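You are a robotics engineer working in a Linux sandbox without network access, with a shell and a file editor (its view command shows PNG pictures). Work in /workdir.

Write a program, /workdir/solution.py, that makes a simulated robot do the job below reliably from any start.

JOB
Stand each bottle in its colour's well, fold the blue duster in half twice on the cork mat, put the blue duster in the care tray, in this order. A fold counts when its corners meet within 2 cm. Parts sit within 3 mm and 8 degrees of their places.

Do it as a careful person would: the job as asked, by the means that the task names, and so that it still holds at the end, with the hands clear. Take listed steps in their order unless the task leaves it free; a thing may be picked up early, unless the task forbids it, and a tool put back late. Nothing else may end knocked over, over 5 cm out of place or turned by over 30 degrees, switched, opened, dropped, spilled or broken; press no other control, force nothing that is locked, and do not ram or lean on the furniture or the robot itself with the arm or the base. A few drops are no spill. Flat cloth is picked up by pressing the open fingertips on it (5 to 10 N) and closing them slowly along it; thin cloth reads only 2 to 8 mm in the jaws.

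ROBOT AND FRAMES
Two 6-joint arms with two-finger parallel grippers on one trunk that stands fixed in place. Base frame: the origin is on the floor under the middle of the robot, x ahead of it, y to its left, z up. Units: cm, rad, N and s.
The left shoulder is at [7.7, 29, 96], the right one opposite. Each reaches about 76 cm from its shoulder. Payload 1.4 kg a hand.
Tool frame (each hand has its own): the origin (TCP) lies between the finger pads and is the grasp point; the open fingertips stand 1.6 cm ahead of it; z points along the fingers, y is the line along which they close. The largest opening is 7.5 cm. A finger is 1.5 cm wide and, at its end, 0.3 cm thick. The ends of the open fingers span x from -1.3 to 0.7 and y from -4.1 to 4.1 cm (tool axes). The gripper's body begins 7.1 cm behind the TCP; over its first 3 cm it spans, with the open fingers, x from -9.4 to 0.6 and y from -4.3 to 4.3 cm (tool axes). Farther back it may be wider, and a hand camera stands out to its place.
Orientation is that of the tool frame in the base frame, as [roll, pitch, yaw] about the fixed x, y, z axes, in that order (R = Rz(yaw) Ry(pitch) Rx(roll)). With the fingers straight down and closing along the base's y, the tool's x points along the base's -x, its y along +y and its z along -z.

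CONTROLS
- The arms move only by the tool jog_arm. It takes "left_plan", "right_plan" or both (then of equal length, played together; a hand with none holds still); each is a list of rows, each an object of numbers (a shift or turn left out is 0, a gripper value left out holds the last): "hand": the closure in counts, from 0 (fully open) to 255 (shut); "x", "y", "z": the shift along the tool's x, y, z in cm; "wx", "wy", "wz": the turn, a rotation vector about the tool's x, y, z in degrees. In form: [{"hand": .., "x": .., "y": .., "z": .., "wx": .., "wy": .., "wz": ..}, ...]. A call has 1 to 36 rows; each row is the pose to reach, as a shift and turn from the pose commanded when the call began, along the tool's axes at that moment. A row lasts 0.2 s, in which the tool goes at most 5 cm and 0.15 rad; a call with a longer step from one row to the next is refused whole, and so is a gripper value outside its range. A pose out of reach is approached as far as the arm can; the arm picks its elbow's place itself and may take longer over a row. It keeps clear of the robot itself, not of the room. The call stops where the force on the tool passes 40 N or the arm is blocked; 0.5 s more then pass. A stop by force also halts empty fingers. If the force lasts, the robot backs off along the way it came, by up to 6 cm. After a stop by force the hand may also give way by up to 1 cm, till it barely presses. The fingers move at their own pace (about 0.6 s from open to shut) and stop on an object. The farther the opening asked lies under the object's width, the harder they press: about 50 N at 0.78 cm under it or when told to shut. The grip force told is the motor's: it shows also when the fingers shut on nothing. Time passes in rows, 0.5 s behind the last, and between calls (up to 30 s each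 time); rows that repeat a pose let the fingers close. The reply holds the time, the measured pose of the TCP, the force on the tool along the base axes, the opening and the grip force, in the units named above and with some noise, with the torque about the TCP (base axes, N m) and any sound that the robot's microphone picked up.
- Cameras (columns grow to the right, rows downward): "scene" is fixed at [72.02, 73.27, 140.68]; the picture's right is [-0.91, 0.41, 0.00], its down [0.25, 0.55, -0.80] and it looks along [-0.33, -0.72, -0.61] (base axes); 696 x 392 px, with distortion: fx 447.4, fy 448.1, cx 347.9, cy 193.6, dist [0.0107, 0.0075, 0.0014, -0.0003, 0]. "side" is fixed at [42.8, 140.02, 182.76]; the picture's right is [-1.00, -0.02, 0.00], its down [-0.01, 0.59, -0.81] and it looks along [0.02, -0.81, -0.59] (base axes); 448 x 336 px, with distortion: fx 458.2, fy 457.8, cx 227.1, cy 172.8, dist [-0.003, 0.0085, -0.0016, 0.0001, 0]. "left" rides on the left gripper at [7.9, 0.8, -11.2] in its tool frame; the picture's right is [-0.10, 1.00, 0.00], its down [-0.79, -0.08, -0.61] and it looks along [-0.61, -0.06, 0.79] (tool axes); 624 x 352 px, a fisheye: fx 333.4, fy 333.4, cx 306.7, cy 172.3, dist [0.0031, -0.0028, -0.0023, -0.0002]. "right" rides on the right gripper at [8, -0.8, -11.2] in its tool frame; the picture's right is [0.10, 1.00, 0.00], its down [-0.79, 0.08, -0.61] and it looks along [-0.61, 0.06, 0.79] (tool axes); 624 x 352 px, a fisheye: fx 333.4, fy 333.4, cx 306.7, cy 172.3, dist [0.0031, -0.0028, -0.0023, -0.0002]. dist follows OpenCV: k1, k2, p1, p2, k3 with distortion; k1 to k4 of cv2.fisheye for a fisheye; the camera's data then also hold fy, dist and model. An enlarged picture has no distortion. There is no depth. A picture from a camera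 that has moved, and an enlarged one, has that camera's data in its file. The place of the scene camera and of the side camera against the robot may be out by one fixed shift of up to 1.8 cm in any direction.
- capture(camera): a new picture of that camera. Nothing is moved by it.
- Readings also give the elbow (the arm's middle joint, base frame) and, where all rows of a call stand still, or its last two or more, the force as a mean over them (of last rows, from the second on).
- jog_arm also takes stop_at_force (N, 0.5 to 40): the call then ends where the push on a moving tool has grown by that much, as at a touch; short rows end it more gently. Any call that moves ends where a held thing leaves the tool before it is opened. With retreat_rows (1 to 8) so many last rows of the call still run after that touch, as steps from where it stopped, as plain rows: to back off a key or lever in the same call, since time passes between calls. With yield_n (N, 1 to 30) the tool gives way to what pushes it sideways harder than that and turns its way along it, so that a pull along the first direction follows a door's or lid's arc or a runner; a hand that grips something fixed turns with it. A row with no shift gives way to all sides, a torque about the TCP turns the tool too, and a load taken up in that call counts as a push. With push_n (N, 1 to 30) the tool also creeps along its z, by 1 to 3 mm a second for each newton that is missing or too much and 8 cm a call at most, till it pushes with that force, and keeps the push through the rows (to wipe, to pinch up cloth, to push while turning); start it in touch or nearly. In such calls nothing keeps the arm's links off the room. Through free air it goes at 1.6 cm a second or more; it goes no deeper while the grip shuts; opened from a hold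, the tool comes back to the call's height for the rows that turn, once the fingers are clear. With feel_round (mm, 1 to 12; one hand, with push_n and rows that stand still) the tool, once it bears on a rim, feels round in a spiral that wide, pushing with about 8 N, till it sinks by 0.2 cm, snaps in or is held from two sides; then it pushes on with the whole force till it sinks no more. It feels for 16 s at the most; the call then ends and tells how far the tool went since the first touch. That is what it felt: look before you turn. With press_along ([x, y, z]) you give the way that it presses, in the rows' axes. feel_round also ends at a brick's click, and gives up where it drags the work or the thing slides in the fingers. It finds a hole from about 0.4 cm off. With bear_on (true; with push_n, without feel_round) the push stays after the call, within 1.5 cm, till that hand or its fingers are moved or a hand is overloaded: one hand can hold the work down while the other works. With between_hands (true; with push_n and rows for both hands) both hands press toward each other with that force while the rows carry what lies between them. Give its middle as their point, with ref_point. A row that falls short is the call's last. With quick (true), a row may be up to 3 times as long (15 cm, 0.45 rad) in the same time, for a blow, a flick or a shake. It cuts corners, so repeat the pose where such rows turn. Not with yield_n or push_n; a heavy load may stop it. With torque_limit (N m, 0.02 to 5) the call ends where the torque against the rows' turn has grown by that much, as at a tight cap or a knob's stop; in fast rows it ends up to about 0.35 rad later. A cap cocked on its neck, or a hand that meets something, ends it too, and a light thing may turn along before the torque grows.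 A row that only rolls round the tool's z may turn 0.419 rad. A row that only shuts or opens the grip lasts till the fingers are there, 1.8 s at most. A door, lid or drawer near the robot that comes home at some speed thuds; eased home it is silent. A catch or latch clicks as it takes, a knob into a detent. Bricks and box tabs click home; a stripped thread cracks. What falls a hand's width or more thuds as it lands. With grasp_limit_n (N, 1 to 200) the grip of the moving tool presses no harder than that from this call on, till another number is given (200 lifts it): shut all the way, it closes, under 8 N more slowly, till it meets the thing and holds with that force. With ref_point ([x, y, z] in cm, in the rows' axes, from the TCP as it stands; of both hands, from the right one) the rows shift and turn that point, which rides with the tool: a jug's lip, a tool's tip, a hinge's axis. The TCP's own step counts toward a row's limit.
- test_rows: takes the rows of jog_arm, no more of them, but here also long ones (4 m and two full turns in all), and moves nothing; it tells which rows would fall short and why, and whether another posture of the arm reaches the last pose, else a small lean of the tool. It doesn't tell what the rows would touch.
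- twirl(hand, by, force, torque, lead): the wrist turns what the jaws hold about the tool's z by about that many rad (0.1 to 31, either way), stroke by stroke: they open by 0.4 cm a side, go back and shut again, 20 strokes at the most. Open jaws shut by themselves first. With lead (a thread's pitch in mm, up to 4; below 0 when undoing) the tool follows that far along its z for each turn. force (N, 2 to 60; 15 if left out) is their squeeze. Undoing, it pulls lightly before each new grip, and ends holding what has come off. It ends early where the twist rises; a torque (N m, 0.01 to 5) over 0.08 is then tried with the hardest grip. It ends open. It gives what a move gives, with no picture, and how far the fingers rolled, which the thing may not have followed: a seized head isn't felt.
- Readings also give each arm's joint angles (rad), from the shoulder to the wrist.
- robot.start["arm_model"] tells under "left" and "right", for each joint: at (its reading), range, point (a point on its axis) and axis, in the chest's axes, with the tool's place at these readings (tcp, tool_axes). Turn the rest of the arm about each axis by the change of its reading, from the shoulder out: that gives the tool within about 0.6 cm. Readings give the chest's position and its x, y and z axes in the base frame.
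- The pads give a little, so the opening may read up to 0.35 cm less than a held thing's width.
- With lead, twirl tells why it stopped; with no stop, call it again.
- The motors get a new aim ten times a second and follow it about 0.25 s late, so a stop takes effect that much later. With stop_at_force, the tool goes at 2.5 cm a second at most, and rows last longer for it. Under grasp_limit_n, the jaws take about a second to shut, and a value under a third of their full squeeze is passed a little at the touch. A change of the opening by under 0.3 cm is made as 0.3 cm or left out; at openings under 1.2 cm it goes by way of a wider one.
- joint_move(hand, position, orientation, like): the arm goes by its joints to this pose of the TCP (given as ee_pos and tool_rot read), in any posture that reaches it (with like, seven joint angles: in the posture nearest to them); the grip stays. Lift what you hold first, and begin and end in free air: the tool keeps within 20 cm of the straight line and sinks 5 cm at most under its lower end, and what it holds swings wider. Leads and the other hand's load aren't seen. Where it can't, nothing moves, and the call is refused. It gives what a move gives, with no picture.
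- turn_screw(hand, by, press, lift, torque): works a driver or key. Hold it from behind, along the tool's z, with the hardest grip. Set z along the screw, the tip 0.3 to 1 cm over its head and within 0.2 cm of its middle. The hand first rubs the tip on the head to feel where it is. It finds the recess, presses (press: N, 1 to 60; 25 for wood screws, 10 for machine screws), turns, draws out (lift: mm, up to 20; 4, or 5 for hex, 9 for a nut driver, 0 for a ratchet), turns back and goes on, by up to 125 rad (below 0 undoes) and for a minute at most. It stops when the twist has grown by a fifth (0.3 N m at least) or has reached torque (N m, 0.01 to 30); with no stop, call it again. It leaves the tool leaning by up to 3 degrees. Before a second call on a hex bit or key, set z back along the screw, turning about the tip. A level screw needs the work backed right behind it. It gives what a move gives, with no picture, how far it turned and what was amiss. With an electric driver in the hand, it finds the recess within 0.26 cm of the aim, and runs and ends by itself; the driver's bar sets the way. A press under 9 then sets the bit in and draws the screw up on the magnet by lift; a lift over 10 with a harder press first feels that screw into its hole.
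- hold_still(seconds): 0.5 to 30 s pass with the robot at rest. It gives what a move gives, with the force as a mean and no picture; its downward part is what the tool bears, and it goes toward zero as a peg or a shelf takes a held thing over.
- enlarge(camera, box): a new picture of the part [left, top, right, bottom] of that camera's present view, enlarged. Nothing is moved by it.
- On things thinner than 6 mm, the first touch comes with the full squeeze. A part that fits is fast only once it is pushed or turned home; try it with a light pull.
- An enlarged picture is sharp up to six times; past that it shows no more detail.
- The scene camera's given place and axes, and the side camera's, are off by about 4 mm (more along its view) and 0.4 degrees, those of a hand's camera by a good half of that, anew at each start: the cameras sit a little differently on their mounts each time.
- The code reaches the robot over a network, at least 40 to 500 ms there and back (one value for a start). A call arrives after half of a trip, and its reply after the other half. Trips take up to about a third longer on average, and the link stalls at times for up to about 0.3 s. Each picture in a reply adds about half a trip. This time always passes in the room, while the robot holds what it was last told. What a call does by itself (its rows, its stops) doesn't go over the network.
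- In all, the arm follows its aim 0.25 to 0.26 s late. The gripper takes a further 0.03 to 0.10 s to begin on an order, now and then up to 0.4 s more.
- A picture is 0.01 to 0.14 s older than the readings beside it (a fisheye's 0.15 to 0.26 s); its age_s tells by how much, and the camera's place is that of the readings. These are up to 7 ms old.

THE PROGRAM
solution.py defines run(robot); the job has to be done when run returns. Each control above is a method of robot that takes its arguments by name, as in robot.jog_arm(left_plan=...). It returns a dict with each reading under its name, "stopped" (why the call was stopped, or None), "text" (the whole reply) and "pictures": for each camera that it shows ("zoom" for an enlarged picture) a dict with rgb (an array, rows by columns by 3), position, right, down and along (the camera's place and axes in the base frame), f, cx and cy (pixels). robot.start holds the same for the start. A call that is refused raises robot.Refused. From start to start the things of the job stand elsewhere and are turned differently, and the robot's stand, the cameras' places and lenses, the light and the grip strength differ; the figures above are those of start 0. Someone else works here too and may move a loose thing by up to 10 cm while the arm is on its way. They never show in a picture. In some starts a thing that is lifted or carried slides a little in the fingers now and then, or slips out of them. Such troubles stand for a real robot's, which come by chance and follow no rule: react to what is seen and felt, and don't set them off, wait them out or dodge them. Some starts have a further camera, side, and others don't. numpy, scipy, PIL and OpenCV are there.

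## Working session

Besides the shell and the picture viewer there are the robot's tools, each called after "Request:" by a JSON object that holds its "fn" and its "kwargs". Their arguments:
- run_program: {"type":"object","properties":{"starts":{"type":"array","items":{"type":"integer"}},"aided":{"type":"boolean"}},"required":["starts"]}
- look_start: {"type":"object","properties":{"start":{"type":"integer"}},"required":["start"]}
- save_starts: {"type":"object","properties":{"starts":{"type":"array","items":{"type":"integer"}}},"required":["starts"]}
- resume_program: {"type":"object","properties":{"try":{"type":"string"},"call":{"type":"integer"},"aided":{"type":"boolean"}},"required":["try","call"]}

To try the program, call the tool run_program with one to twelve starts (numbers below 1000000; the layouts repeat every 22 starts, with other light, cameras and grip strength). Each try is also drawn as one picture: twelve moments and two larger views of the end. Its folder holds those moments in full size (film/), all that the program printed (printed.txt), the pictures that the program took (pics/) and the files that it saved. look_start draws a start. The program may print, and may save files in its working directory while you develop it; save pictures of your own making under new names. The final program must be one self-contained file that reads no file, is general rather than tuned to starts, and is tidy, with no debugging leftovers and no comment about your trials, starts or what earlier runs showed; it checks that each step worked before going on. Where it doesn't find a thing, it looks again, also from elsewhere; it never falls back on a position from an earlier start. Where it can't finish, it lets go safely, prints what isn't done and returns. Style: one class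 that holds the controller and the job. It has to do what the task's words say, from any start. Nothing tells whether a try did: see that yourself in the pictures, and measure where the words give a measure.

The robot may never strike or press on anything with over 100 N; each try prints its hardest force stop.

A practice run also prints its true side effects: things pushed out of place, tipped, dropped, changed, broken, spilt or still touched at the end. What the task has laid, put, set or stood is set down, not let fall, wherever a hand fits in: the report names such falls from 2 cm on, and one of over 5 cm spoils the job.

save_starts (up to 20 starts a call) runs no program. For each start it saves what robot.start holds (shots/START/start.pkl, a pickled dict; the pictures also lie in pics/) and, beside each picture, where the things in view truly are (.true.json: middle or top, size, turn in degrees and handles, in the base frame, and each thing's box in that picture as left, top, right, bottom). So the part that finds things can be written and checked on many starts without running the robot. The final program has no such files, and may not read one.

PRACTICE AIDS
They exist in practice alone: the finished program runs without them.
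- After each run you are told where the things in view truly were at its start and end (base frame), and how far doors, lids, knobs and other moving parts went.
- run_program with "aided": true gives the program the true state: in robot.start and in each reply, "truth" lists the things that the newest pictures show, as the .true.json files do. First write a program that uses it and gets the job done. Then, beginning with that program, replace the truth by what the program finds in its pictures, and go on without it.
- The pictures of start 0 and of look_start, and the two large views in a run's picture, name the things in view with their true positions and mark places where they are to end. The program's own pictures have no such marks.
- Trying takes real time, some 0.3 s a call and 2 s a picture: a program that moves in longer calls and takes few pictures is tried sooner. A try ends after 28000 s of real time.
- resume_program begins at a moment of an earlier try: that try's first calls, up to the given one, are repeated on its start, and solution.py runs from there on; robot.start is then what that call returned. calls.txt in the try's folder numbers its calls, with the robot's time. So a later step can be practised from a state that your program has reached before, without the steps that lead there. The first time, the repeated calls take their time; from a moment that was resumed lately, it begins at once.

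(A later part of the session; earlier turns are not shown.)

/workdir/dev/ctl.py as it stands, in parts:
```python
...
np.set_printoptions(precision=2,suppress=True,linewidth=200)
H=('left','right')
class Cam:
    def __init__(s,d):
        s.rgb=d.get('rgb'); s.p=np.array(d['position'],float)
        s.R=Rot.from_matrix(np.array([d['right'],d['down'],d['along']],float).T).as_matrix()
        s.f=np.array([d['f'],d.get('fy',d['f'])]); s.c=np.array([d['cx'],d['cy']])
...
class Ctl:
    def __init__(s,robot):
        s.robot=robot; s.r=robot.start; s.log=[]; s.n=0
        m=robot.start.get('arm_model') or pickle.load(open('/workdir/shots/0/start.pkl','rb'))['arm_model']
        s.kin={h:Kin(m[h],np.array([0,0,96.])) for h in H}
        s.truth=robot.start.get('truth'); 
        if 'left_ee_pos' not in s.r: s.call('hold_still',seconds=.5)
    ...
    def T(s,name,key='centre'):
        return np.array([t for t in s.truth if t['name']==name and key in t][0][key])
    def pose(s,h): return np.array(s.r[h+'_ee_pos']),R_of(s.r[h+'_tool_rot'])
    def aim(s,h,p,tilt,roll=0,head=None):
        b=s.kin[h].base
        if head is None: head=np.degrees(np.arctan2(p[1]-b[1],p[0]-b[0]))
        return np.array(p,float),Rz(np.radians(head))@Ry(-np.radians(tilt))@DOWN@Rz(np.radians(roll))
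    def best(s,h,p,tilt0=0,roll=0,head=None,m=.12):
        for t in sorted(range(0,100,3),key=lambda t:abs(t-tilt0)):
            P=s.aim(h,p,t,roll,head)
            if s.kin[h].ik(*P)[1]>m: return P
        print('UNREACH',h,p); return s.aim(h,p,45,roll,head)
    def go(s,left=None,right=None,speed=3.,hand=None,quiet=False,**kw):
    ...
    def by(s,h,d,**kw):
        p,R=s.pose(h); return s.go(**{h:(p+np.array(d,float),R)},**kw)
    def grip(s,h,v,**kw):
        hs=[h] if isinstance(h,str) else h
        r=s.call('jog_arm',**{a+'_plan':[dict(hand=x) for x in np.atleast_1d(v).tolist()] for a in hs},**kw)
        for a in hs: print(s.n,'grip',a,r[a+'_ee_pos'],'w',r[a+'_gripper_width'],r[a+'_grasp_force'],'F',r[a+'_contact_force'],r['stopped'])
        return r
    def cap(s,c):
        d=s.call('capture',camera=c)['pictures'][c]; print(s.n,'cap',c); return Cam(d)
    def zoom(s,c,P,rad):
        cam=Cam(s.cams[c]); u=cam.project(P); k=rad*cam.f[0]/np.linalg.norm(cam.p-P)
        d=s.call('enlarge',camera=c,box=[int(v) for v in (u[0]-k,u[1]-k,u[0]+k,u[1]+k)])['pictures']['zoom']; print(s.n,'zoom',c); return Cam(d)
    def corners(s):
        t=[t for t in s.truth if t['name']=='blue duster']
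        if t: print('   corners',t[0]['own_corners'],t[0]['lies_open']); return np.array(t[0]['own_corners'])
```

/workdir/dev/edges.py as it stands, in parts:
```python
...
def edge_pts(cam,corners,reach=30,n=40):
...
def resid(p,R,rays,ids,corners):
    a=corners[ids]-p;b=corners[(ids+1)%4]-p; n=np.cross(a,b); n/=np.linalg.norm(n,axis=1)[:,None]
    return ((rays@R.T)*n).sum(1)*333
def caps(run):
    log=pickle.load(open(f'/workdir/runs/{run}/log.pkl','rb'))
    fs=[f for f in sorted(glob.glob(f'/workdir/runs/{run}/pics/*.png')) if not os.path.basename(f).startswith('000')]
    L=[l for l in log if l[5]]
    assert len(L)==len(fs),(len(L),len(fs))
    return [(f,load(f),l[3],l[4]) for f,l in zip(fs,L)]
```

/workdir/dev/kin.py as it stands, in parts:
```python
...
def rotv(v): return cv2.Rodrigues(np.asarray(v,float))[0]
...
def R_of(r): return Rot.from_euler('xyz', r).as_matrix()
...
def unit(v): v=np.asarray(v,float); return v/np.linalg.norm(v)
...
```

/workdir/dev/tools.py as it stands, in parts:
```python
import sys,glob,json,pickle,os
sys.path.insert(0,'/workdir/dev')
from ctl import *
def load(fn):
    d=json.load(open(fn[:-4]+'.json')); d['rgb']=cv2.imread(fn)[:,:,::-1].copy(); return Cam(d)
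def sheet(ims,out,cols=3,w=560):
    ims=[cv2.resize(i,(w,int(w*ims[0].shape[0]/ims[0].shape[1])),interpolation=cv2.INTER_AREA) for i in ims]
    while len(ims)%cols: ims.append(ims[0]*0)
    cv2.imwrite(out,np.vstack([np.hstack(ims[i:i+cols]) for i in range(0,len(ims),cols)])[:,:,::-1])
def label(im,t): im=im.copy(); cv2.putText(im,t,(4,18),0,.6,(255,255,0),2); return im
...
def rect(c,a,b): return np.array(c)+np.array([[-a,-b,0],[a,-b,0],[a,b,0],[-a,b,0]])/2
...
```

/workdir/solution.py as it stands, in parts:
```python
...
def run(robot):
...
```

```bash
cd /workdir; cat > /tmp/a.py <<'E'
import sys; sys.path.insert(0,'/workdir/dev')
from edges import *
M=rect([53,22.5,74.3],41.6,41.6)
for run in('004_start0','004_start22'):
  C=caps(run); st=pickle.load(open(f'/workdir/shots/{run.split("start")[1]}/start.pkl','rb'))
  for h in H:
    k=Kin(st['arm_model'][h],np.array([0,0,96.])); D=[]
    for f,cam,r,_ in C:
        if h not in f or '040' in f: continue
        e=edge_pts(cam,M)
        if len(e)<10: continue
        ids=e[:,0].astype(int); rays=cam.rays(e[:,1:])@cam.R
        p,R=np.array(r[h+'_ee_pos']),R_of(r[h+'_tool_rot']); q=k.ik(p,R)[0]
        cp=R.T@(cam.p-p); cR=R.T@cam.R
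        D.append((q,cp,cR,rays,ids))
    def mk(name):
      def model(x,q):
        if name=='base': p,R=k.fk(q+x[:6]); return p+x[12:15],R
        if name=='sep': 
            R=k.fk(q+x[:6])[1]; p=k.fk(q+x[15:21])[0]; return p,R
        if name=='scale':
            p,R=k.fk(q+x[:6]); p0=k.fk(q)[0]; return p0+(p-p0)*(1+x[15]*10),R
        if name=='basegrav':
            p,R,fr=k.fk(q,True); g=np.array([np.cross(p-a,[0,0,-1])@b for a,b in fr])/40
            p,R=k.fk(q+x[:6]+g*x[15:21]); return p+x[12:15],R
        if name=='baserot':
            p,R=k.fk(q+x[:6]); B=rotv(x[15:18]); return B@(p-k.base)+k.base+x[12:15],B@R
      return model
    for name in('base','sep','scale','basegrav','baserot'):
      model=mk(name)
      def f2(x,per=False):
        o=[]
        for q,cp,cR,rays,ids in D:
            p,R=model(x,q); o.append(resid(p+R@(cp+x[6:9]),R@rotv(x[9:12])@cR,rays,ids,M))
        return o if per else np.r_[np.concatenate(o),x[6:9]/.25,x[9:12]/.005,x[12:15]/3,x[15:]/.1]
      s=least_squares(f2,np.zeros(21),loss='soft_l1',f_scale=1)
      print(run,h,name,'joint',np.degrees(s.x[:6]),s.x[6:9],np.degrees(s.x[9:12]),s.x[12:15],np.degrees(s.x[15:]),'\n      ',np.array([np.median(abs(o)) for o in f2(s.x,True)]))
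E
python3 /tmp/a.py
```

```text
004_start0 left base joint [ 0.14 -0.61  1.75  1.74  0.08 -2.26] [ 0.11  0.   -0.69] [-0.29 -0.56  0.02] [ 1.99  0.14 -0.78] [0. 0. 0. 0. 0. 0.] 
       [0.25 0.13 0.87 0.59 0.41 0.25 0.13 0.28 0.47 0.41 0.28 0.32]
004_start0 left sep joint [ 1.88  0.74  2.73 -0.36  0.17 -0.62] [ 0.32  1.22 -0.11] [-0.28 -0.51 -0.02] [ 0. -0. -0.] [-1.58  1.88 -1.31  0.56 -1.22 13.06] 
       [1.82 0.6  1.3  1.56 0.27 4.6  1.26 0.65 0.78 2.1  0.51 3.54]
004_start0 left scale joint [-0.57  3.91 -5.52  4.95  0.44 -3.11] [0.07 0.26 0.46] [ 0.19 -0.55 -0.07] [0. 0. 0.] [-1.4  0.   0.   0.   0.   0. ] 
       [2.76 0.68 0.52 0.44 1.29 3.73 3.1  1.1  0.74 1.74 0.76 3.12]
004_start0 left basegrav joint [ 0.16 -2.06  2.8   2.27  0.17 -2.3 ] [ 0.    0.06 -0.32] [-0.2  -0.32  0.02] [ 2.05  0.07 -0.77] [ 0.    0.86 -1.68  1.99  0.6   1.03] 
       [0.31 0.23 1.06 0.48 0.41 0.24 0.18 0.39 0.34 0.42 0.2  0.4 ]
004_start0 left baserot joint [ 0.1   0.74  0.66  2.22  0.17 -2.26] [-0.09  0.02 -0.79] [-0.24 -0.32  0.03] [ 1.51  0.08 -1.2 ] [-0.1  -1.01 -0.    0.    0.    0.  ] 
       [0.23 0.14 0.74 0.67 0.59 0.16 0.43 0.45 0.29 0.28 0.27 0.08]
004_start0 right base joint [-0.27  1.28 -0.9   0.82 -2.09  0.13] [ 0.37  0.35 -0.19] [-0.07 -0.6  -0.08] [ 0.82 -0.23  0.47] [0. 0. 0. 0. 0. 0.] 
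       [0.27 0.31 0.38 0.34 0.44 0.34 0.74 0.64 0.57]
004_start0 right sep joint [ -1.24 -45.98   2.49  44.84  -2.05  -0.53] [ 0.5   0.19 -0.29] [-0.33 -0.75 -0.06] [0. 0. 0.] [-0.07  1.6  -2.13  0.79  0.05  1.01] 
       [0.39 0.27 0.49 0.43 0.64 0.18 0.67 1.   0.48]
004_start0 right scale joint [ -1.17   9.24 -12.28   4.36  -2.04  -0.46] [ 0.48  0.27 -0.31] [-0.31 -0.73 -0.07] [0. 0. 0.] [-4.74  0.    0.    0.    0.    0.  ] 
       [0.37 0.28 0.5  0.47 0.63 0.15 0.73 1.   0.48]
004_start0 right basegrav joint [-0.27 -0.76  0.55  1.   -2.03  0.12] [ 0.09  0.37 -0.17] [-0.08 -0.58 -0.08] [ 0.94 -0.06 -0.06] [-0.    0.81 -0.74  0.19 -2.2   2.87] 
       [0.45 0.33 0.3  0.36 0.3  0.18 0.71 0.7  0.41]
004_start0 right baserot joint [-0.36  1.42  1.6  -1.85 -2.26  0.25] [ 0.2   0.11 -0.33] [-0.2  -0.36 -0.04] [0.27 0.06 0.7 ] [-0.17 -1.01  0.    0.    0.    0.  ] 
       [0.23 0.39 0.19 0.11 0.2  0.16 0.19 0.59 0.23]
004_start22 left base joint [ 0.24 -0.52  2.17  1.31  0.07 -2.74] [ 0.17 -0.01 -0.94] [-0.33 -0.5   0.01] [ 1.92  0.07 -0.53] [0. 0. 0. 0. 0. 0.] 
       [0.27 0.14 0.7  0.66 0.53 0.47 0.26 0.43 0.53 0.31 0.34 0.43]
004_start22 left sep joint [ 2.09  3.75  5.81 -6.5   0.15 -0.98] [ 0.27  1.1  -0.38] [-0.39 -0.36 -0.06] [-0. -0. -0.] [-1.69  1.8  -1.22  0.88 -2.05 11.4 ] 
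       [1.53 0.57 0.99 1.76 0.46 4.06 1.38 0.43 0.71 1.94 0.7  3.53]
004_start22 left scale joint [-0.38  3.92 -5.48  5.01  0.44 -3.47] [0.22 0.21 0.15] [ 0.13 -0.59 -0.07] [0. 0. 0.] [-1.6  0.   0.   0.   0.   0. ] 
       [2.43 0.78 0.47 0.55 0.73 3.83 2.64 1.11 0.65 1.52 0.97 3.06]
004_start22 left basegrav joint [ 0.27 -2.36  3.79  1.83  0.16 -2.81] [ 0.06  0.06 -0.21] [-0.23 -0.18 -0.01] [ 2.  -0.  -0.2] [-0.    1.1  -2.41  3.33  1.16 -2.45] 
       [0.26 0.13 0.95 0.41 0.42 0.38 0.24 0.31 0.4  0.25 0.33 0.45]
004_start22 left baserot joint [ 0.2   1.16  0.66  2.07  0.17 -2.75] [-0.05 -0.   -1.03] [-0.29 -0.24  0.  ] [ 1.33 -0.   -1.08] [-0.11 -1.24 -0.    0.    0.    0.  ] 
       [0.31 0.16 0.68 0.7  0.84 0.15 0.43 0.35 0.25 0.24 0.29 0.11]
004_start22 right base joint [-0.44  1.05  0.39 -0.22 -2.05 -0.09] [ 0.4   0.13 -0.24] [ 0.   -0.54 -0.02] [ 1.09 -0.14  0.85] [0. 0. 0. 0. 0. 0.] 
       [0.47 0.42 0.56 0.3  0.4  0.42 0.66 0.6  0.49]
004_start22 right sep joint [  -1.21 -130.14  -27.41  158.81   -2.     -0.57] [ 0.45  0.07 -0.49] [-0.22 -0.61  0.  ] [ 0. -0.  0.] [-0.71  1.56 -1.52 -0.13 -0.9  -0.95] 
       [0.59 0.39 0.51 0.39 0.82 0.23 0.83 1.15 0.53]
004_start22 right scale joint [-1.33  4.13 -5.08  2.1  -1.92 -0.64] [ 0.29 -0.02 -0.37] [-0.26 -0.47  0.01] [-0.  0.  0.] [-3.36  0.    0.    0.    0.    0.  ] 
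       [0.53 0.49 0.42 0.46 1.   0.38 0.65 1.16 0.47]
004_start22 right basegrav joint [-0.5  -2.3   3.01  0.54 -2.07 -0.08] [0.07 0.21 0.03] [ 0.07 -0.46 -0.04] [ 1.33  0.1  -0.06] [-0.    1.31 -2.48  2.32 -1.68  0.85] 
       [0.41 0.36 0.43 0.37 0.29 0.27 0.75 0.59 0.36]
004_start22 right baserot joint [-0.6   0.94  2.85 -2.85 -2.34 -0.  ] [ 0.16 -0.08 -0.45] [-0.08 -0.21  0.02] [0.52 0.21 0.92] [-0.33 -0.93 -0.    0.    0.    0.  ] 
       [0.25 0.16 0.62 0.21 0.18 0.34 0.29 0.48 0.16]
```

```bash
cd /workdir; python3 - <<'E'
s=open('dev/ctl.py').read()
s=s.replace("H=('left','right')","""H=('left','right')
def print(*a):
    import builtins
    with open('log.txt','a') as f: builtins.print(*a,file=f)
""")
s=s.replace("s.truth=robot.start.get('truth'); ","s.truth=robot.start.get('truth'); s.cams=pickle.load(open('/workdir/shots/%s/start.pkl'%__import__('os').getcwd().split('start')[-1].split('_')[0],'rb'))['pictures']")
open('dev/ctl.py','w').write(s)
s=open('dev/tools.py').read()
s=s.replace("from ctl import *","from ctl import *\nfrom builtins import print")
open('dev/tools.py','w').write(s)
E
cat > solution.py <<'E'
import sys; sys.path.insert(0,'/workdir/dev')
from ctl import *
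def run(robot):
    c=Ctl(robot)
    m=c.T('cork mat','top'); d=c.T('blue duster')
    c.go(right=c.best('right',(25,-25,100),20))
    c.go(left=c.best('left',(d[0],d[1],88),15))
    c.go(left=c.best('left',(d[0],d[1],77),15),speed=2)
    c.grip('left',255)
    c.by('left',(0,0,8)); c.cap('left')
    P=np.array([m[0]-5,m[1]-5,118])
    c.go(left=c.best('left',P,60))
    c.zoom('scene',P-[0,0,20],25); c.corners()
    c.go(right=c.aim('right',(30,-20,105),45,0,head=60)); c.cap('right')
    k=c.corners(); 
    c.go(left=[c.best('left',(m[0]-5,m[1]-15,k[:,2].min()*-1+118+75),45),c.best('left',(m[0]-5,m[1]+18,79),15)])
    c.zoom('scene',m,28); c.corners()
    c.grip('left',0); c.by('left',(-5,0,12)); c.zoom('scene',m,28); c.corners()
E
```

```text
(no output)
```

Request:
{"fn": "run_program", "kwargs": {"starts": [0,2,3,6], "aided": true}}

```text
start 0: the program crashed; ended at 25 s after 12 calls; force stops 0; side effects: ck cloth is still touched; picture: runs/005_start0/film.png
truly, at the start (base frame, cm): polish bottle middle [60.3, -3.1, 79.4], turned 21.0 degrees; fret oil bottle middle [45.8, -1.0, 79.4], turned -101.0 degrees; cleaner bottle middle [34.6, -4.4, 79.4], turned -170.0 degrees; blue duster middle [57.3, 24.2, 76.6], its own corners [[60.4, 27.3, 74.4], [51.8, 30.9, 74.4], [59.2, 29.1, 75.8], [55.2, 12.4, 74.4]], 18% lying open; cork mat top [53.0, 22.5, 74.3], turned -90.0 degrees; care tray top [44.0, -20.0, 74.6], turned -90.0 degrees; care tray middle [47.0, -20.0, 75.5], turned -90.0 degrees
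truly, at the end (base frame, cm): polish bottle middle [60.3, -3.1, 79.4], turned 21.0 degrees; fret oil bottle middle [45.8, -1.0, 79.4], turned -101.0 degrees; cleaner bottle middle [34.6, -4.4, 79.4], turned -170.0 degrees; blue duster middle [48.9, 38.7, 77.1], its own corners [[51.0, 40.3, 75.7], [46.4, 41.3, 74.4], [50.7, 42.7, 75.7], [49.9, 27.4, 74.4]], 14% lying open; cork mat top [53.0, 22.5, 74.3], turned -90.0 degrees; care tray top [44.0, -20.0, 74.6], turned -90.0 degrees; white plug middle [51.6, 55.0, 74.6], turned 90.0 degrees; red plug middle [42.0, 54.2, 74.6], turned 90.0 degrees; green plug middle [46.8, 57.6, 74.6], turned 90.0 degrees; yellow plug middle [37.2, 55.2, 74.6], turned 90.0 degrees; care tray middle [47.0, -20.0, 75.5], turned -90.0 degrees
Traceback (most recent call last):
  File "solution.py", line 17, in run
    c.zoom('scene',m,28); c.corners()
    ~~~~~~^^^^^^^^^^^^^^
  File "/workdir/dev/ctl.py", line 100, in zoom
    d=s.call('enlarge',camera=c,box=[int(v) for v in (u[0]-k,u[1]-k,u[0]+k,u[1]+k)])['pictures']['zoom']; print(s.n,'zoom',c); return Cam(d)
      ~~~~~~^^^^^^^^^^^^^^^^^^^^^^^^^^^^^^^^^^^^^^^^^^^^^^^^^^^^^^^^^^^^^^^^^^^^^^^^
  File "/workdir/dev/ctl.py", line 45, in call
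    r=getattr(s.robot,name)(**kw); s.n+=1
Refused: 447 is not a number from 0 to 392

start 2: the program crashed; ended at 19 s after 12 calls; force stops 0; side effects: ck cloth is still touched; picture: runs/005_start2/film.png
truly, at the start (base frame, cm): polish bottle middle [38.9, -4.5, 79.4], turned -165.0 degrees; fret oil bottle middle [68.2, -3.2, 79.4], turned 66.0 degrees; cleaner bottle middle [50.7, -3.7, 79.4], turned -107.0 degrees; blue duster middle [51.1, 23.3, 76.3], its own corners [[55.8, 24.5, 74.4], [50.4, 32.4, 74.4], [57.0, 26.4, 76.4], [45.1, 11.9, 74.4]], 22% lying open; cork mat top [53.0, 22.5, 74.3], turned -90.0 degrees; care tray top [44.0, -20.0, 74.6], turned -90.0 degrees; care tray middle [47.0, -20.0, 75.5], turned -90.0 degrees; red plug middle [42.0, 54.2, 74.6], turned 90.0 degrees; yellow plug middle [37.2, 55.2, 74.6], turned 90.0 degrees
truly, at the end (base frame, cm): polish bottle middle [38.9, -4.5, 79.4], turned -165.0 degrees; fret oil bottle middle [68.2, -3.2, 79.4], turned 66.0 degrees; cleaner bottle middle [50.7, -3.7, 79.4], turned -107.0 degrees; blue duster middle [48.8, 36.4, 76.6], its own corners [[51.0, 30.9, 76.2], [49.7, 30.4, 74.6], [54.2, 42.1, 77.3], [50.3, 24.0, 74.4]], 17% lying open; cork mat top [53.0, 22.5, 74.3], turned -90.0 degrees; care tray top [44.0, -20.0, 74.6], turned -90.0 degrees; white plug middle [51.6, 55.0, 74.6], turned 90.0 degrees; red plug middle [42.0, 54.2, 74.6], turned 90.0 degrees; green plug middle [46.8, 57.6, 74.6], turned 90.0 degrees; yellow plug middle [37.2, 55.2, 74.6], turned 90.0 degrees; care tray middle [47.0, -20.0, 75.5], turned -90.0 degrees
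Traceback (most recent call last):
  File "solution.py", line 17, in run
    c.zoom('scene',m,28); c.corners()
    ~~~~~~^^^^^^^^^^^^^^
  File "/workdir/dev/ctl.py", line 100, in zoom
    d=s.call('enlarge',camera=c,box=[int(v) for v in (u[0]-k,u[1]-k,u[0]+k,u[1]+k)])['pictures']['zoom']; print(s.n,'zoom',c); return Cam(d)
      ~~~~~~^^^^^^^^^^^^^^^^^^^^^^^^^^^^^^^^^^^^^^^^^^^^^^^^^^^^^^^^^^^^^^^^^^^^^^^^
  File "/workdir/dev/ctl.py", line 45, in call
    r=getattr(s.robot,name)(**kw); s.n+=1
Refused: 454 is not a number from 0 to 392

start 3: the program ran to its end; ended at 23 s after 15 calls; force stops 0; side effects: none; picture: runs/005_start3/film.png
truly, at the start (base frame, cm): polish bottle middle [26.8, -6.0, 79.4], turned -110.0 degrees; fret oil bottle middle [59.5, -8.3, 79.4], turned 10.0 degrees; cleaner bottle middle [36.2, -9.1, 79.4], turned -19.0 degrees; blue duster middle [51.9, 11.7, 76.5], its own corners [[57.0, 14.3, 74.4], [50.8, 20.2, 74.4], [39.7, 10.8, 74.4], [49.4, -0.3, 74.5]], 25% lying open; cork mat top [48.0, 17.5, 74.3], turned -90.0 degrees; care tray top [39.0, -25.0, 74.6], turned -90.0 degrees; care tray middle [42.0, -25.0, 75.5], turned -90.0 degrees; red plug middle [37.0, 49.2, 74.6], turned 90.0 degrees
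truly, at the end (base frame, cm): polish bottle middle [26.8, -6.0, 79.4], turned -110.0 degrees; fret oil bottle middle [59.5, -8.3, 79.4], turned 10.0 degrees; cleaner bottle middle [36.2, -9.1, 79.4], turned -19.0 degrees; blue duster middle [45.2, 32.6, 76.4], its own corners [[47.0, 26.1, 75.7], [45.6, 26.2, 74.4], [39.5, 24.3, 74.7], [46.9, 22.5, 74.4]], 22% lying open; cork mat top [48.0, 17.5, 74.3], turned -90.0 degrees; care tray top [39.0, -25.0, 74.6], turned -90.0 degrees; red plug middle [37.0, 49.2, 74.6], turned 90.0 degrees; white plug middle [46.6, 50.0, 74.6], turned 90.0 degrees; yellow plug middle [32.2, 50.2, 74.6], turned 90.0 degrees; green plug middle [41.8, 52.6, 74.6], turned 90.0 degrees; care tray middle [42.0, -25.0, 75.5], turned -90.0 degrees

start 6: the program crashed; ended at 19 s after 12 calls; force stops 0; side effects: ck cloth is still touched; picture: runs/005_start6/film.png
truly, at the start (base frame, cm): polish bottle middle [38.0, -14.0, 79.4], turned 101.0 degrees; fret oil bottle middle [56.8, -13.3, 79.4], turned 69.0 degrees; cleaner bottle middle [31.1, -12.1, 79.4], turned -44.0 degrees; blue duster middle [42.4, 9.8, 76.3], its own corners [[46.7, 12.6, 74.4], [38.6, 17.5, 74.4], [48.0, 14.9, 77.4], [41.0, -2.4, 74.5]], 21% lying open; cork mat top [48.0, 12.5, 74.3], turned -90.0 degrees; care tray top [39.0, -30.0, 74.6], turned -90.0 degrees; care tray middle [42.0, -30.0, 75.5], turned -90.0 degrees
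truly, at the end (base frame, cm): polish bottle middle [38.0, -14.0, 79.4], turned 101.0 degrees; fret oil bottle middle [56.8, -13.3, 79.4], turned 69.0 degrees; cleaner bottle middle [31.1, -12.1, 79.4], turned -44.0 degrees; blue duster middle [43.9, 27.9, 76.7], its own corners [[46.5, 27.8, 74.6], [42.0, 24.4, 74.6], [45.0, 32.7, 75.2], [51.6, 18.0, 74.5]], 16% lying open; cork mat top [48.0, 12.5, 74.3], turned -90.0 degrees; care tray top [39.0, -30.0, 74.6], turned -90.0 degrees; white plug middle [46.6, 45.0, 74.6], turned 90.0 degrees; red plug middle [37.0, 44.2, 74.6], turned 90.0 degrees; green plug middle [41.8, 47.6, 74.6], turned 90.0 degrees; yellow plug middle [32.2, 45.2, 74.6], turned 90.0 degrees; care tray middle [42.0, -30.0, 75.5], turned -90.0 degrees
Traceback (most recent call last):
  File "solution.py", line 17, in run
    c.zoom('scene',m,28); c.corners()
    ~~~~~~^^^^^^^^^^^^^^
  File "/workdir/dev/ctl.py", line 100, in zoom
    d=s.call('enlarge',camera=c,box=[int(v) for v in (u[0]-k,u[1]-k,u[0]+k,u[1]+k)])['pictures']['zoom']; print(s.n,'zoom',c); return Cam(d)
      ~~~~~~^^^^^^^^^^^^^^^^^^^^^^^^^^^^^^^^^^^^^^^^^^^^^^^^^^^^^^^^^^^^^^^^^^^^^^^^
  File "/workdir/dev/ctl.py", line 45, in call
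    r=getattr(s.robot,name)(**kw); s.n+=1
Refused: 478 is not a number from 0 to 392
```

```bash
cd /workdir; cat runs/005_start0/log.txt; grep -h corners runs/005_start[236]/log.txt; cat > dev/multi.py <<'E'
from tools import *
pre,pat,cols=sys.argv[1],sys.argv[2],int(sys.argv[3]); w=int(sys.argv[4]) if len(sys.argv)>4 else 1600//cols
ims=[]
for d in sorted(glob.glob(f'/workdir/runs/{pre}*')):
    for f in sorted(glob.glob(d+'/pics/*.png')):
        b=os.path.basename(f)
        if not b.startswith('000') and any(p in b for p in pat.split(',')): ims.append(label(cv2.resize(load(f).rgb,(696,392)),d.split('start')[-1]+' '+b[:-4]))
sheet(ims,'/tmp/s.png',cols,w)
E
python3 dev/multi.py 005 left,zoom,right 5 380
```

```text
1 go right [ 25. -25. 100.] err [0.03 0.06 0.09] [ 0.51 -0.03  0.04] F [0.7, -0.8, 0.1] w 7.5 None []
2 go left [57.3 24.2 88. ] err [-0.12  0.14 -0.07] [-0.18 -0.07 -0.33] F [-3.3, 0.5, -0.8] w 7.5 None []
3 go left [57.3 24.2 77. ] err [ 0.36 -0.04  0.6 ] [-0.16 -0.7   0.17] F [1.0, -0.2, 0.1] w 7.5 None []
4 grip left [57.92, 24.39, 77.98] w 0.95 49.5 F [-1.5, 0.9, 3.5] None
5 go left [57.92 24.39 85.98] err [-0.03 -0.1  -0.67] [0.37 0.97 0.06] F [-2.1, 0.9, -0.3] w 0.78 None []
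6 cap left
7 go left [ 48.   17.5 118. ] err [-0.23 -0.08 -0.89] [-0.28  1.21 -0.46] F [0.7, -1.1, 0.2] w 0.77 None []
8 zoom scene
   corners [[51.9, 16.6, 114.5], [49.6, 24.3, 106.9], [52.3, 19.0, 114.5], [45.2, 13.0, 107.7]] 0.12
9 go right [ 30. -20. 105.] err [-0.1  -0.1  -0.13] [-0.22 -0.21 -0.02] F [0.2, -0.5, 0.6] w 7.5 None []
10 cap right
   corners [[51.9, 16.6, 114.6], [49.6, 24.2, 106.8], [52.3, 19.0, 114.5], [45.3, 13.1, 107.7]] 0.12
11 go left [48.  40.5 79. ] err [ 1.07 -0.25  0.82] [ 1.02 -1.49  1.08] F [-1.1, -0.2, -0.2] w 0.76 None []
   corners [[54.4, 14.2, 107.1], [55.1, 20.6, 105.2], [53.9, 16.8, 119.8], [51.6, 12.0, 101.4]] 0.13
   corners [[54.0, 15.0, 106.6], [55.1, 20.7, 105.2], [53.9, 16.8, 119.8], [51.2, 12.3, 101.2]] 0.13
   corners [[50.3, 7.3, 112.2], [47.9, 16.6, 107.4], [47.4, 9.2, 106.1], [44.3, 2.8, 110.1]] 0.14
   corners [[50.3, 7.3, 112.2], [48.1, 16.8, 107.5], [47.3, 9.1, 106.1], [44.5, 2.6, 110.2]] 0.14
   corners [[46.9, 26.6, 76.3], [45.6, 26.2, 74.4], [40.0, 24.5, 74.7], [45.6, 23.7, 74.6]] 0.17
   corners [[47.0, 26.1, 75.7], [45.6, 26.2, 74.4], [39.5, 24.3, 74.7], [46.9, 22.5, 74.4]] 0.22
   corners [[48.7, 6.0, 112.5], [46.8, 12.9, 105.9], [47.8, 9.4, 115.3], [51.2, 4.3, 106.9]] 0.14
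   corners [[48.7, 6.0, 112.5], [46.9, 12.8, 105.9], [47.8, 9.4, 115.4], [51.3, 4.3, 106.9]] 0.14
```

View /tmp/s.png

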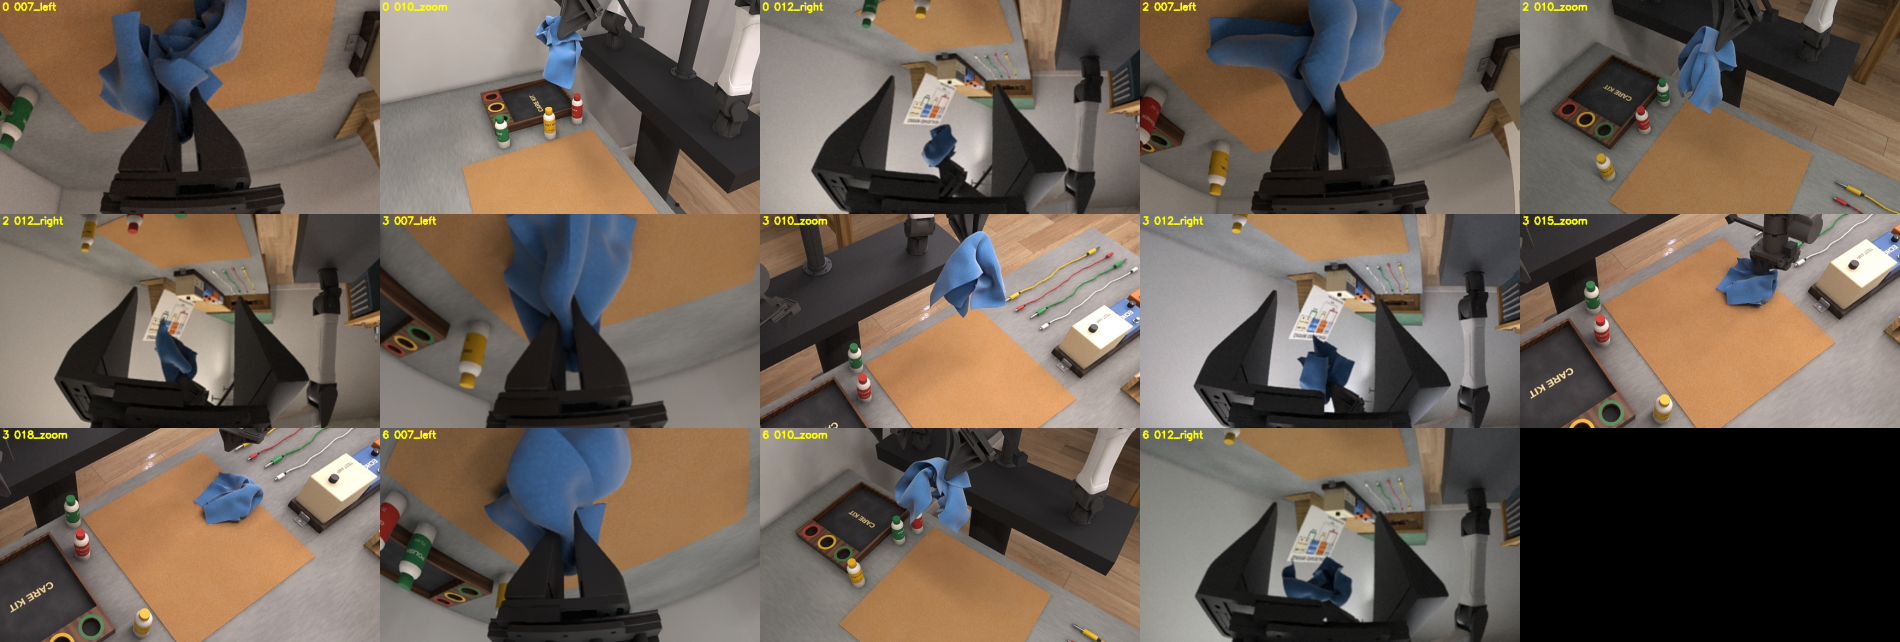

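```bash
cd /workdir; python3 - <<'E'
s=open('dev/ctl.py').read()
s=s.replace("box=[int(v) for v in (u[0]-k,u[1]-k,u[0]+k,u[1]+k)]","box=[int(v) for v in np.clip((u[0]-k,u[1]-k*.7,u[0]+k,u[1]+k*.7),0,cam.rgb.shape[1::-1]*2)]")
s+='''
    def tip(s,h,P,tilt,roll=0,head=None):
        p,R=s.best(h,P,tilt,roll,head); return p-R@[0,0,1.6],R
    def pinch(s,h,P,tilt=15,roll=0,head=None,width=4.,push=6,look=True):
        p,R=s.tip(h,P,tilt,roll,head); o=int(255*(1-width/7.5))
        s.go(**{h:(p+[0,0,7],R)},hand=o)
        s.go(**{h:(p+[0,0,1.0],R)},speed=2)
        if look: s.cap(h)
        d=(R.T@[0,0,-1]).tolist()
        s.grip(h,[o]*5+np.linspace(o,255,9).astype(int).tolist()+[255],push_n=push,press_along=d)
        if look: s.cap(h)
'''
open('dev/ctl.py','w').write(s)
E
cat > solution.py <<'E'
import sys; sys.path.insert(0,'/workdir/dev')
from ctl import *
def run(robot):
    c=Ctl(robot)
    m=c.T('cork mat','top'); d=c.T('blue duster'); k=c.corners()
    c.go(right=c.best('right',(25,-25,100),20))
    u=unit((d-k[3])*[1,1,0]); g=k[3]+u*2; g[2]=74.3
    c.pinch('left',g,15,roll=40)
    c.by('left',(0,0,8)); c.cap('left')
    P=np.array([m[0]-10,m[1]-5,124])
    c.go(left=c.best('left',P,60))
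    c.corners()
    c.go(right=c.aim('right',(25,-25,105),95,0,head=60)); c.cap('right');c.zoom('scene',P-[0,0,20],40); c.corners()
    c.go(left=[c.best('left',(m[0]-8,m[1]-20,116),45),c.best('left',(m[0]-8,m[1]-5,96),25),c.best('left',(m[0]-8,m[1]+20,79),15)])
    c.zoom('scene',m,32); c.corners()
    c.grip('left',0); c.by('left',(-10,5,15)); c.zoom('scene',m,32); c.corners()
E
```

```text
(no output)
```

Request:
{"fn": "run_program", "kwargs": {"starts": [2,3,6], "aided": true}}

```text
start 2: the program ran to its end; ended at 26 s after 17 calls; force stops 0; side effects: none; picture: runs/006_start2/film.png
truly, at the start (base frame, cm): polish bottle middle [38.9, -4.5, 79.4], turned -165.0 degrees; fret oil bottle middle [68.2, -3.2, 79.4], turned 66.0 degrees; cleaner bottle middle [50.7, -3.7, 79.4], turned -107.0 degrees; blue duster middle [51.1, 23.3, 76.3], its own corners [[55.8, 24.5, 74.4], [50.4, 32.4, 74.4], [57.0, 26.4, 76.4], [45.1, 11.9, 74.4]], 22% lying open; cork mat top [53.0, 22.5, 74.3], turned -90.0 degrees; care tray top [44.0, -20.0, 74.6], turned -90.0 degrees; care tray middle [47.0, -20.0, 75.5], turned -90.0 degrees; red plug middle [42.0, 54.2, 74.6], turned 90.0 degrees; yellow plug middle [37.2, 55.2, 74.6], turned 90.0 degrees
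truly, at the end (base frame, cm): polish bottle middle [38.9, -4.5, 79.4], turned -165.0 degrees; fret oil bottle middle [68.2, -3.2, 79.4], turned 66.0 degrees; cleaner bottle middle [50.7, -3.7, 79.4], turned -107.0 degrees; blue duster middle [46.2, 28.8, 74.7], its own corners [[48.4, 14.0, 74.5], [45.1, 13.4, 74.8], [60.4, 35.7, 74.4], [47.7, 35.2, 74.6]], 51% lying open; cork mat top [53.0, 22.5, 74.3], turned -90.0 degrees; care tray top [44.0, -20.0, 74.6], turned -90.0 degrees; yellow plug middle [37.2, 55.2, 74.6], turned 90.0 degrees; red plug middle [42.0, 54.2, 74.6], turned 90.0 degrees; green plug middle [46.8, 57.6, 74.6], turned 90.0 degrees; white plug middle [51.6, 55.0, 74.6], turned 90.0 degrees; care tray middle [47.0, -20.0, 75.5], turned -90.0 degrees

start 3: the program ran to its end; ended at 28 s after 17 calls; force stops 0; side effects: none; picture: runs/006_start3/film.png
truly, at the start (base frame, cm): polish bottle middle [26.8, -6.0, 79.4], turned -110.0 degrees; fret oil bottle middle [59.5, -8.3, 79.4], turned 10.0 degrees; cleaner bottle middle [36.2, -9.1, 79.4], turned -19.0 degrees; blue duster middle [51.9, 11.7, 76.5], its own corners [[57.0, 14.3, 74.4], [50.8, 20.2, 74.4], [39.7, 10.8, 74.4], [49.4, -0.3, 74.5]], 25% lying open; cork mat top [48.0, 17.5, 74.3], turned -90.0 degrees; care tray top [39.0, -25.0, 74.6], turned -90.0 degrees; care tray middle [42.0, -25.0, 75.5], turned -90.0 degrees; red plug middle [37.0, 49.2, 74.6], turned 90.0 degrees
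truly, at the end (base frame, cm): polish bottle middle [26.8, -6.0, 79.4], turned -110.0 degrees; fret oil bottle middle [59.5, -8.3, 79.4], turned 10.0 degrees; cleaner bottle middle [36.2, -9.1, 79.4], turned -19.0 degrees; blue duster middle [51.9, 11.6, 76.4], its own corners [[57.0, 14.3, 74.4], [50.8, 20.2, 74.4], [39.7, 10.6, 74.4], [50.6, -1.0, 74.4]], 26% lying open; cork mat top [48.0, 17.5, 74.3], turned -90.0 degrees; care tray top [39.0, -25.0, 74.6], turned -90.0 degrees; yellow plug middle [32.2, 50.2, 74.6], turned 90.0 degrees; red plug middle [37.0, 49.2, 74.6], turned 90.0 degrees; green plug middle [41.8, 52.6, 74.6], turned 90.0 degrees; white plug middle [46.6, 50.0, 74.6], turned 90.0 degrees; care tray middle [42.0, -25.0, 75.5], turned -90.0 degrees

start 6: the program ran to its end; ended at 32 s after 17 calls; force stops 0; side effects: none; picture: runs/006_start6/film.png
truly, at the start (base frame, cm): polish bottle middle [38.0, -14.0, 79.4], turned 101.0 degrees; fret oil bottle middle [56.8, -13.3, 79.4], turned 69.0 degrees; cleaner bottle middle [31.1, -12.1, 79.4], turned -44.0 degrees; blue duster middle [42.4, 9.8, 76.3], its own corners [[46.7, 12.6, 74.4], [38.6, 17.5, 74.4], [48.0, 14.9, 77.4], [41.0, -2.4, 74.5]], 21% lying open; cork mat top [48.0, 12.5, 74.3], turned -90.0 degrees; care tray top [39.0, -30.0, 74.6], turned -90.0 degrees; care tray middle [42.0, -30.0, 75.5], turned -90.0 degrees
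truly, at the end (base frame, cm): polish bottle middle [38.0, -14.0, 79.4], turned 101.0 degrees; fret oil bottle middle [56.8, -13.3, 79.4], turned 69.0 degrees; cleaner bottle middle [31.1, -12.1, 79.4], turned -44.0 degrees; blue duster middle [38.7, 19.4, 75.3], its own corners [[43.9, 8.6, 74.4], [31.8, 3.6, 74.4], [44.0, 19.4, 74.4], [46.3, 33.8, 74.4]], 47% lying open; cork mat top [48.0, 12.5, 74.3], turned -90.0 degrees; care tray top [39.0, -30.0, 74.6], turned -90.0 degrees; yellow plug middle [32.2, 45.2, 74.6], turned 90.0 degrees; red plug middle [37.0, 44.2, 74.6], turned 90.0 degrees; green plug middle [41.8, 47.6, 74.6], turned 90.0 degrees; white plug middle [46.6, 45.0, 74.6], turned 90.0 degrees; care tray middle [42.0, -30.0, 75.5], turned -90.0 degrees
```

```bash
cd /workdir; cat runs/006_start2/log.txt; grep -h 'corners\|grip' runs/006_start[36]/log.txt; python3 dev/multi.py 006 left,zoom,right 4 480
```

```text
   corners [[55.8, 24.5, 74.4], [50.4, 32.4, 74.4], [57.0, 26.4, 76.4], [45.1, 11.9, 74.4]] 0.22
1 go right [ 25. -25. 100.] err [ 0.09 -0.02  0.06] [ 0.39 -0.03  0.04] F [0.0, 0.5, 0.5] w 7.5 None []
2 go left [45.65 13.83 82.85] err [0.05 0.04 0.11] [-0.01 -0.07 -0.07] F [-0.6, 0.8, 0.6] w 4.01 None []
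3 go left [45.65 13.83 76.85] err [ 0.03 -0.12  0.09] [-0.   -0.14 -0.02] F [0.0, -0.3, 0.2] w 4.01 None []
4 cap left
5 grip left [45.83, 13.6, 75.74] w 0.17 60.0 F [-2.2, -0.1, 5.9] None
6 cap left
7 go left [45.83 13.6  83.74] err [-0.25  0.27 -1.42] [ 0.49  0.58 -0.01] F [-0.1, -0.2, -0.4] w 0.15 None []
8 cap left
9 go left [ 43.   17.5 124. ] err [-0.22 -0.25  0.03] [ 0.62 -0.22  0.71] F [0.0, -0.6, -0.9] w 0.15 None []
   corners [[50.2, 21.7, 96.3], [45.3, 20.8, 92.8], [43.5, 10.8, 112.0], [40.5, 17.2, 117.1]] 0.1
10 go right [ 25. -25. 105.] err [-0.34  0.47 -0.58] [ 7.47 17.03  3.4 ] F [-0.7, 0.9, 0.0] w 7.5 stopped in row 11 (right hand): the arm was blocked (forearm on something outside); the commanded pose is now the measured one ['right hand out of reach, approached as far as the arm can: row 11 (row 11: joint 4 at its end (1 is at the shoulder); short by 0.5 cm and 0.14 rad)']
11 cap right
12 zoom scene
   corners [[50.0, 19.8, 96.0], [44.9, 19.3, 92.6], [43.0, 11.1, 112.0], [40.5, 17.0, 117.0]] 0.09
13 go left [45.  42.5 79. ] err [-0.2  -0.23  0.  ] [0.27 0.28 0.25] F [-1.5, -1.8, -1.1] w 0.15 None []
14 zoom scene
   corners [[48.5, 14.0, 74.5], [45.1, 13.5, 74.8], [60.4, 35.7, 74.4], [48.3, 34.6, 74.7]] 0.49
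15 grip left [44.95, 42.44, 79.09] w 7.5 0.2 F [-0.4, -0.1, -0.3] None
16 go left [34.95 47.44 94.09] err [-0.07 -0.04 -0.33] [-0.27  0.29 -0.17] F [0.1, -0.5, 0.2] w 7.5 None []
17 zoom scene
   corners [[48.4, 14.0, 74.5], [45.1, 13.4, 74.8], [60.4, 35.7, 74.4], [47.7, 35.2, 74.6]] 0.51
   corners [[57.0, 14.3, 74.4], [50.8, 20.2, 74.4], [39.7, 10.8, 74.4], [49.4, -0.3, 74.5]] 0.25
5 grip left [49.79, 1.45, 76.13] w 0.0 46.0 F [-1.9, 1.0, 5.1] None
   corners [[57.0, 14.3, 74.4], [50.8, 20.2, 74.4], [39.7, 10.6, 74.4], [50.6, -1.0, 74.4]] 0.26
   corners [[57.0, 14.3, 74.4], [50.8, 20.2, 74.4], [39.7, 10.6, 74.4], [50.6, -1.0, 74.4]] 0.26
   corners [[57.0, 14.3, 74.4], [50.8, 20.2, 74.4], [39.7, 10.6, 74.4], [50.6, -1.0, 74.4]] 0.26
15 grip left [39.89, 37.61, 79.35] w 7.5 0.1 F [-0.4, 0.8, 0.4] None
   corners [[57.0, 14.3, 74.4], [50.8, 20.2, 74.4], [39.7, 10.6, 74.4], [50.6, -1.0, 74.4]] 0.26
   corners [[46.7, 12.6, 74.4], [38.6, 17.5, 74.4], [48.0, 14.9, 77.4], [41.0, -2.4, 74.5]] 0.21
5 grip left [41.38, -0.33, 76.52] w 0.28 20.8 F [-0.7, 0.5, 7.0] None
   corners [[45.6, 5.6, 96.5], [32.5, 8.8, 91.4], [42.9, 3.3, 107.5], [35.9, 3.5, 122.2]] 0.13
   corners [[44.0, 3.8, 96.2], [33.1, 8.6, 91.3], [42.6, 2.8, 107.5], [35.9, 3.4, 122.3]] 0.12
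   corners [[44.0, 8.7, 74.4], [31.9, 3.6, 74.4], [44.0, 19.4, 74.4], [46.0, 33.5, 74.4]] 0.45
15 grip left [40.18, 32.33, 79.21] w 7.5 0.1 F [-0.9, -0.7, 0.3] None
   corners [[43.9, 8.6, 74.4], [31.8, 3.6, 74.4], [44.0, 19.4, 74.4], [46.3, 33.8, 74.4]] 0.47
```

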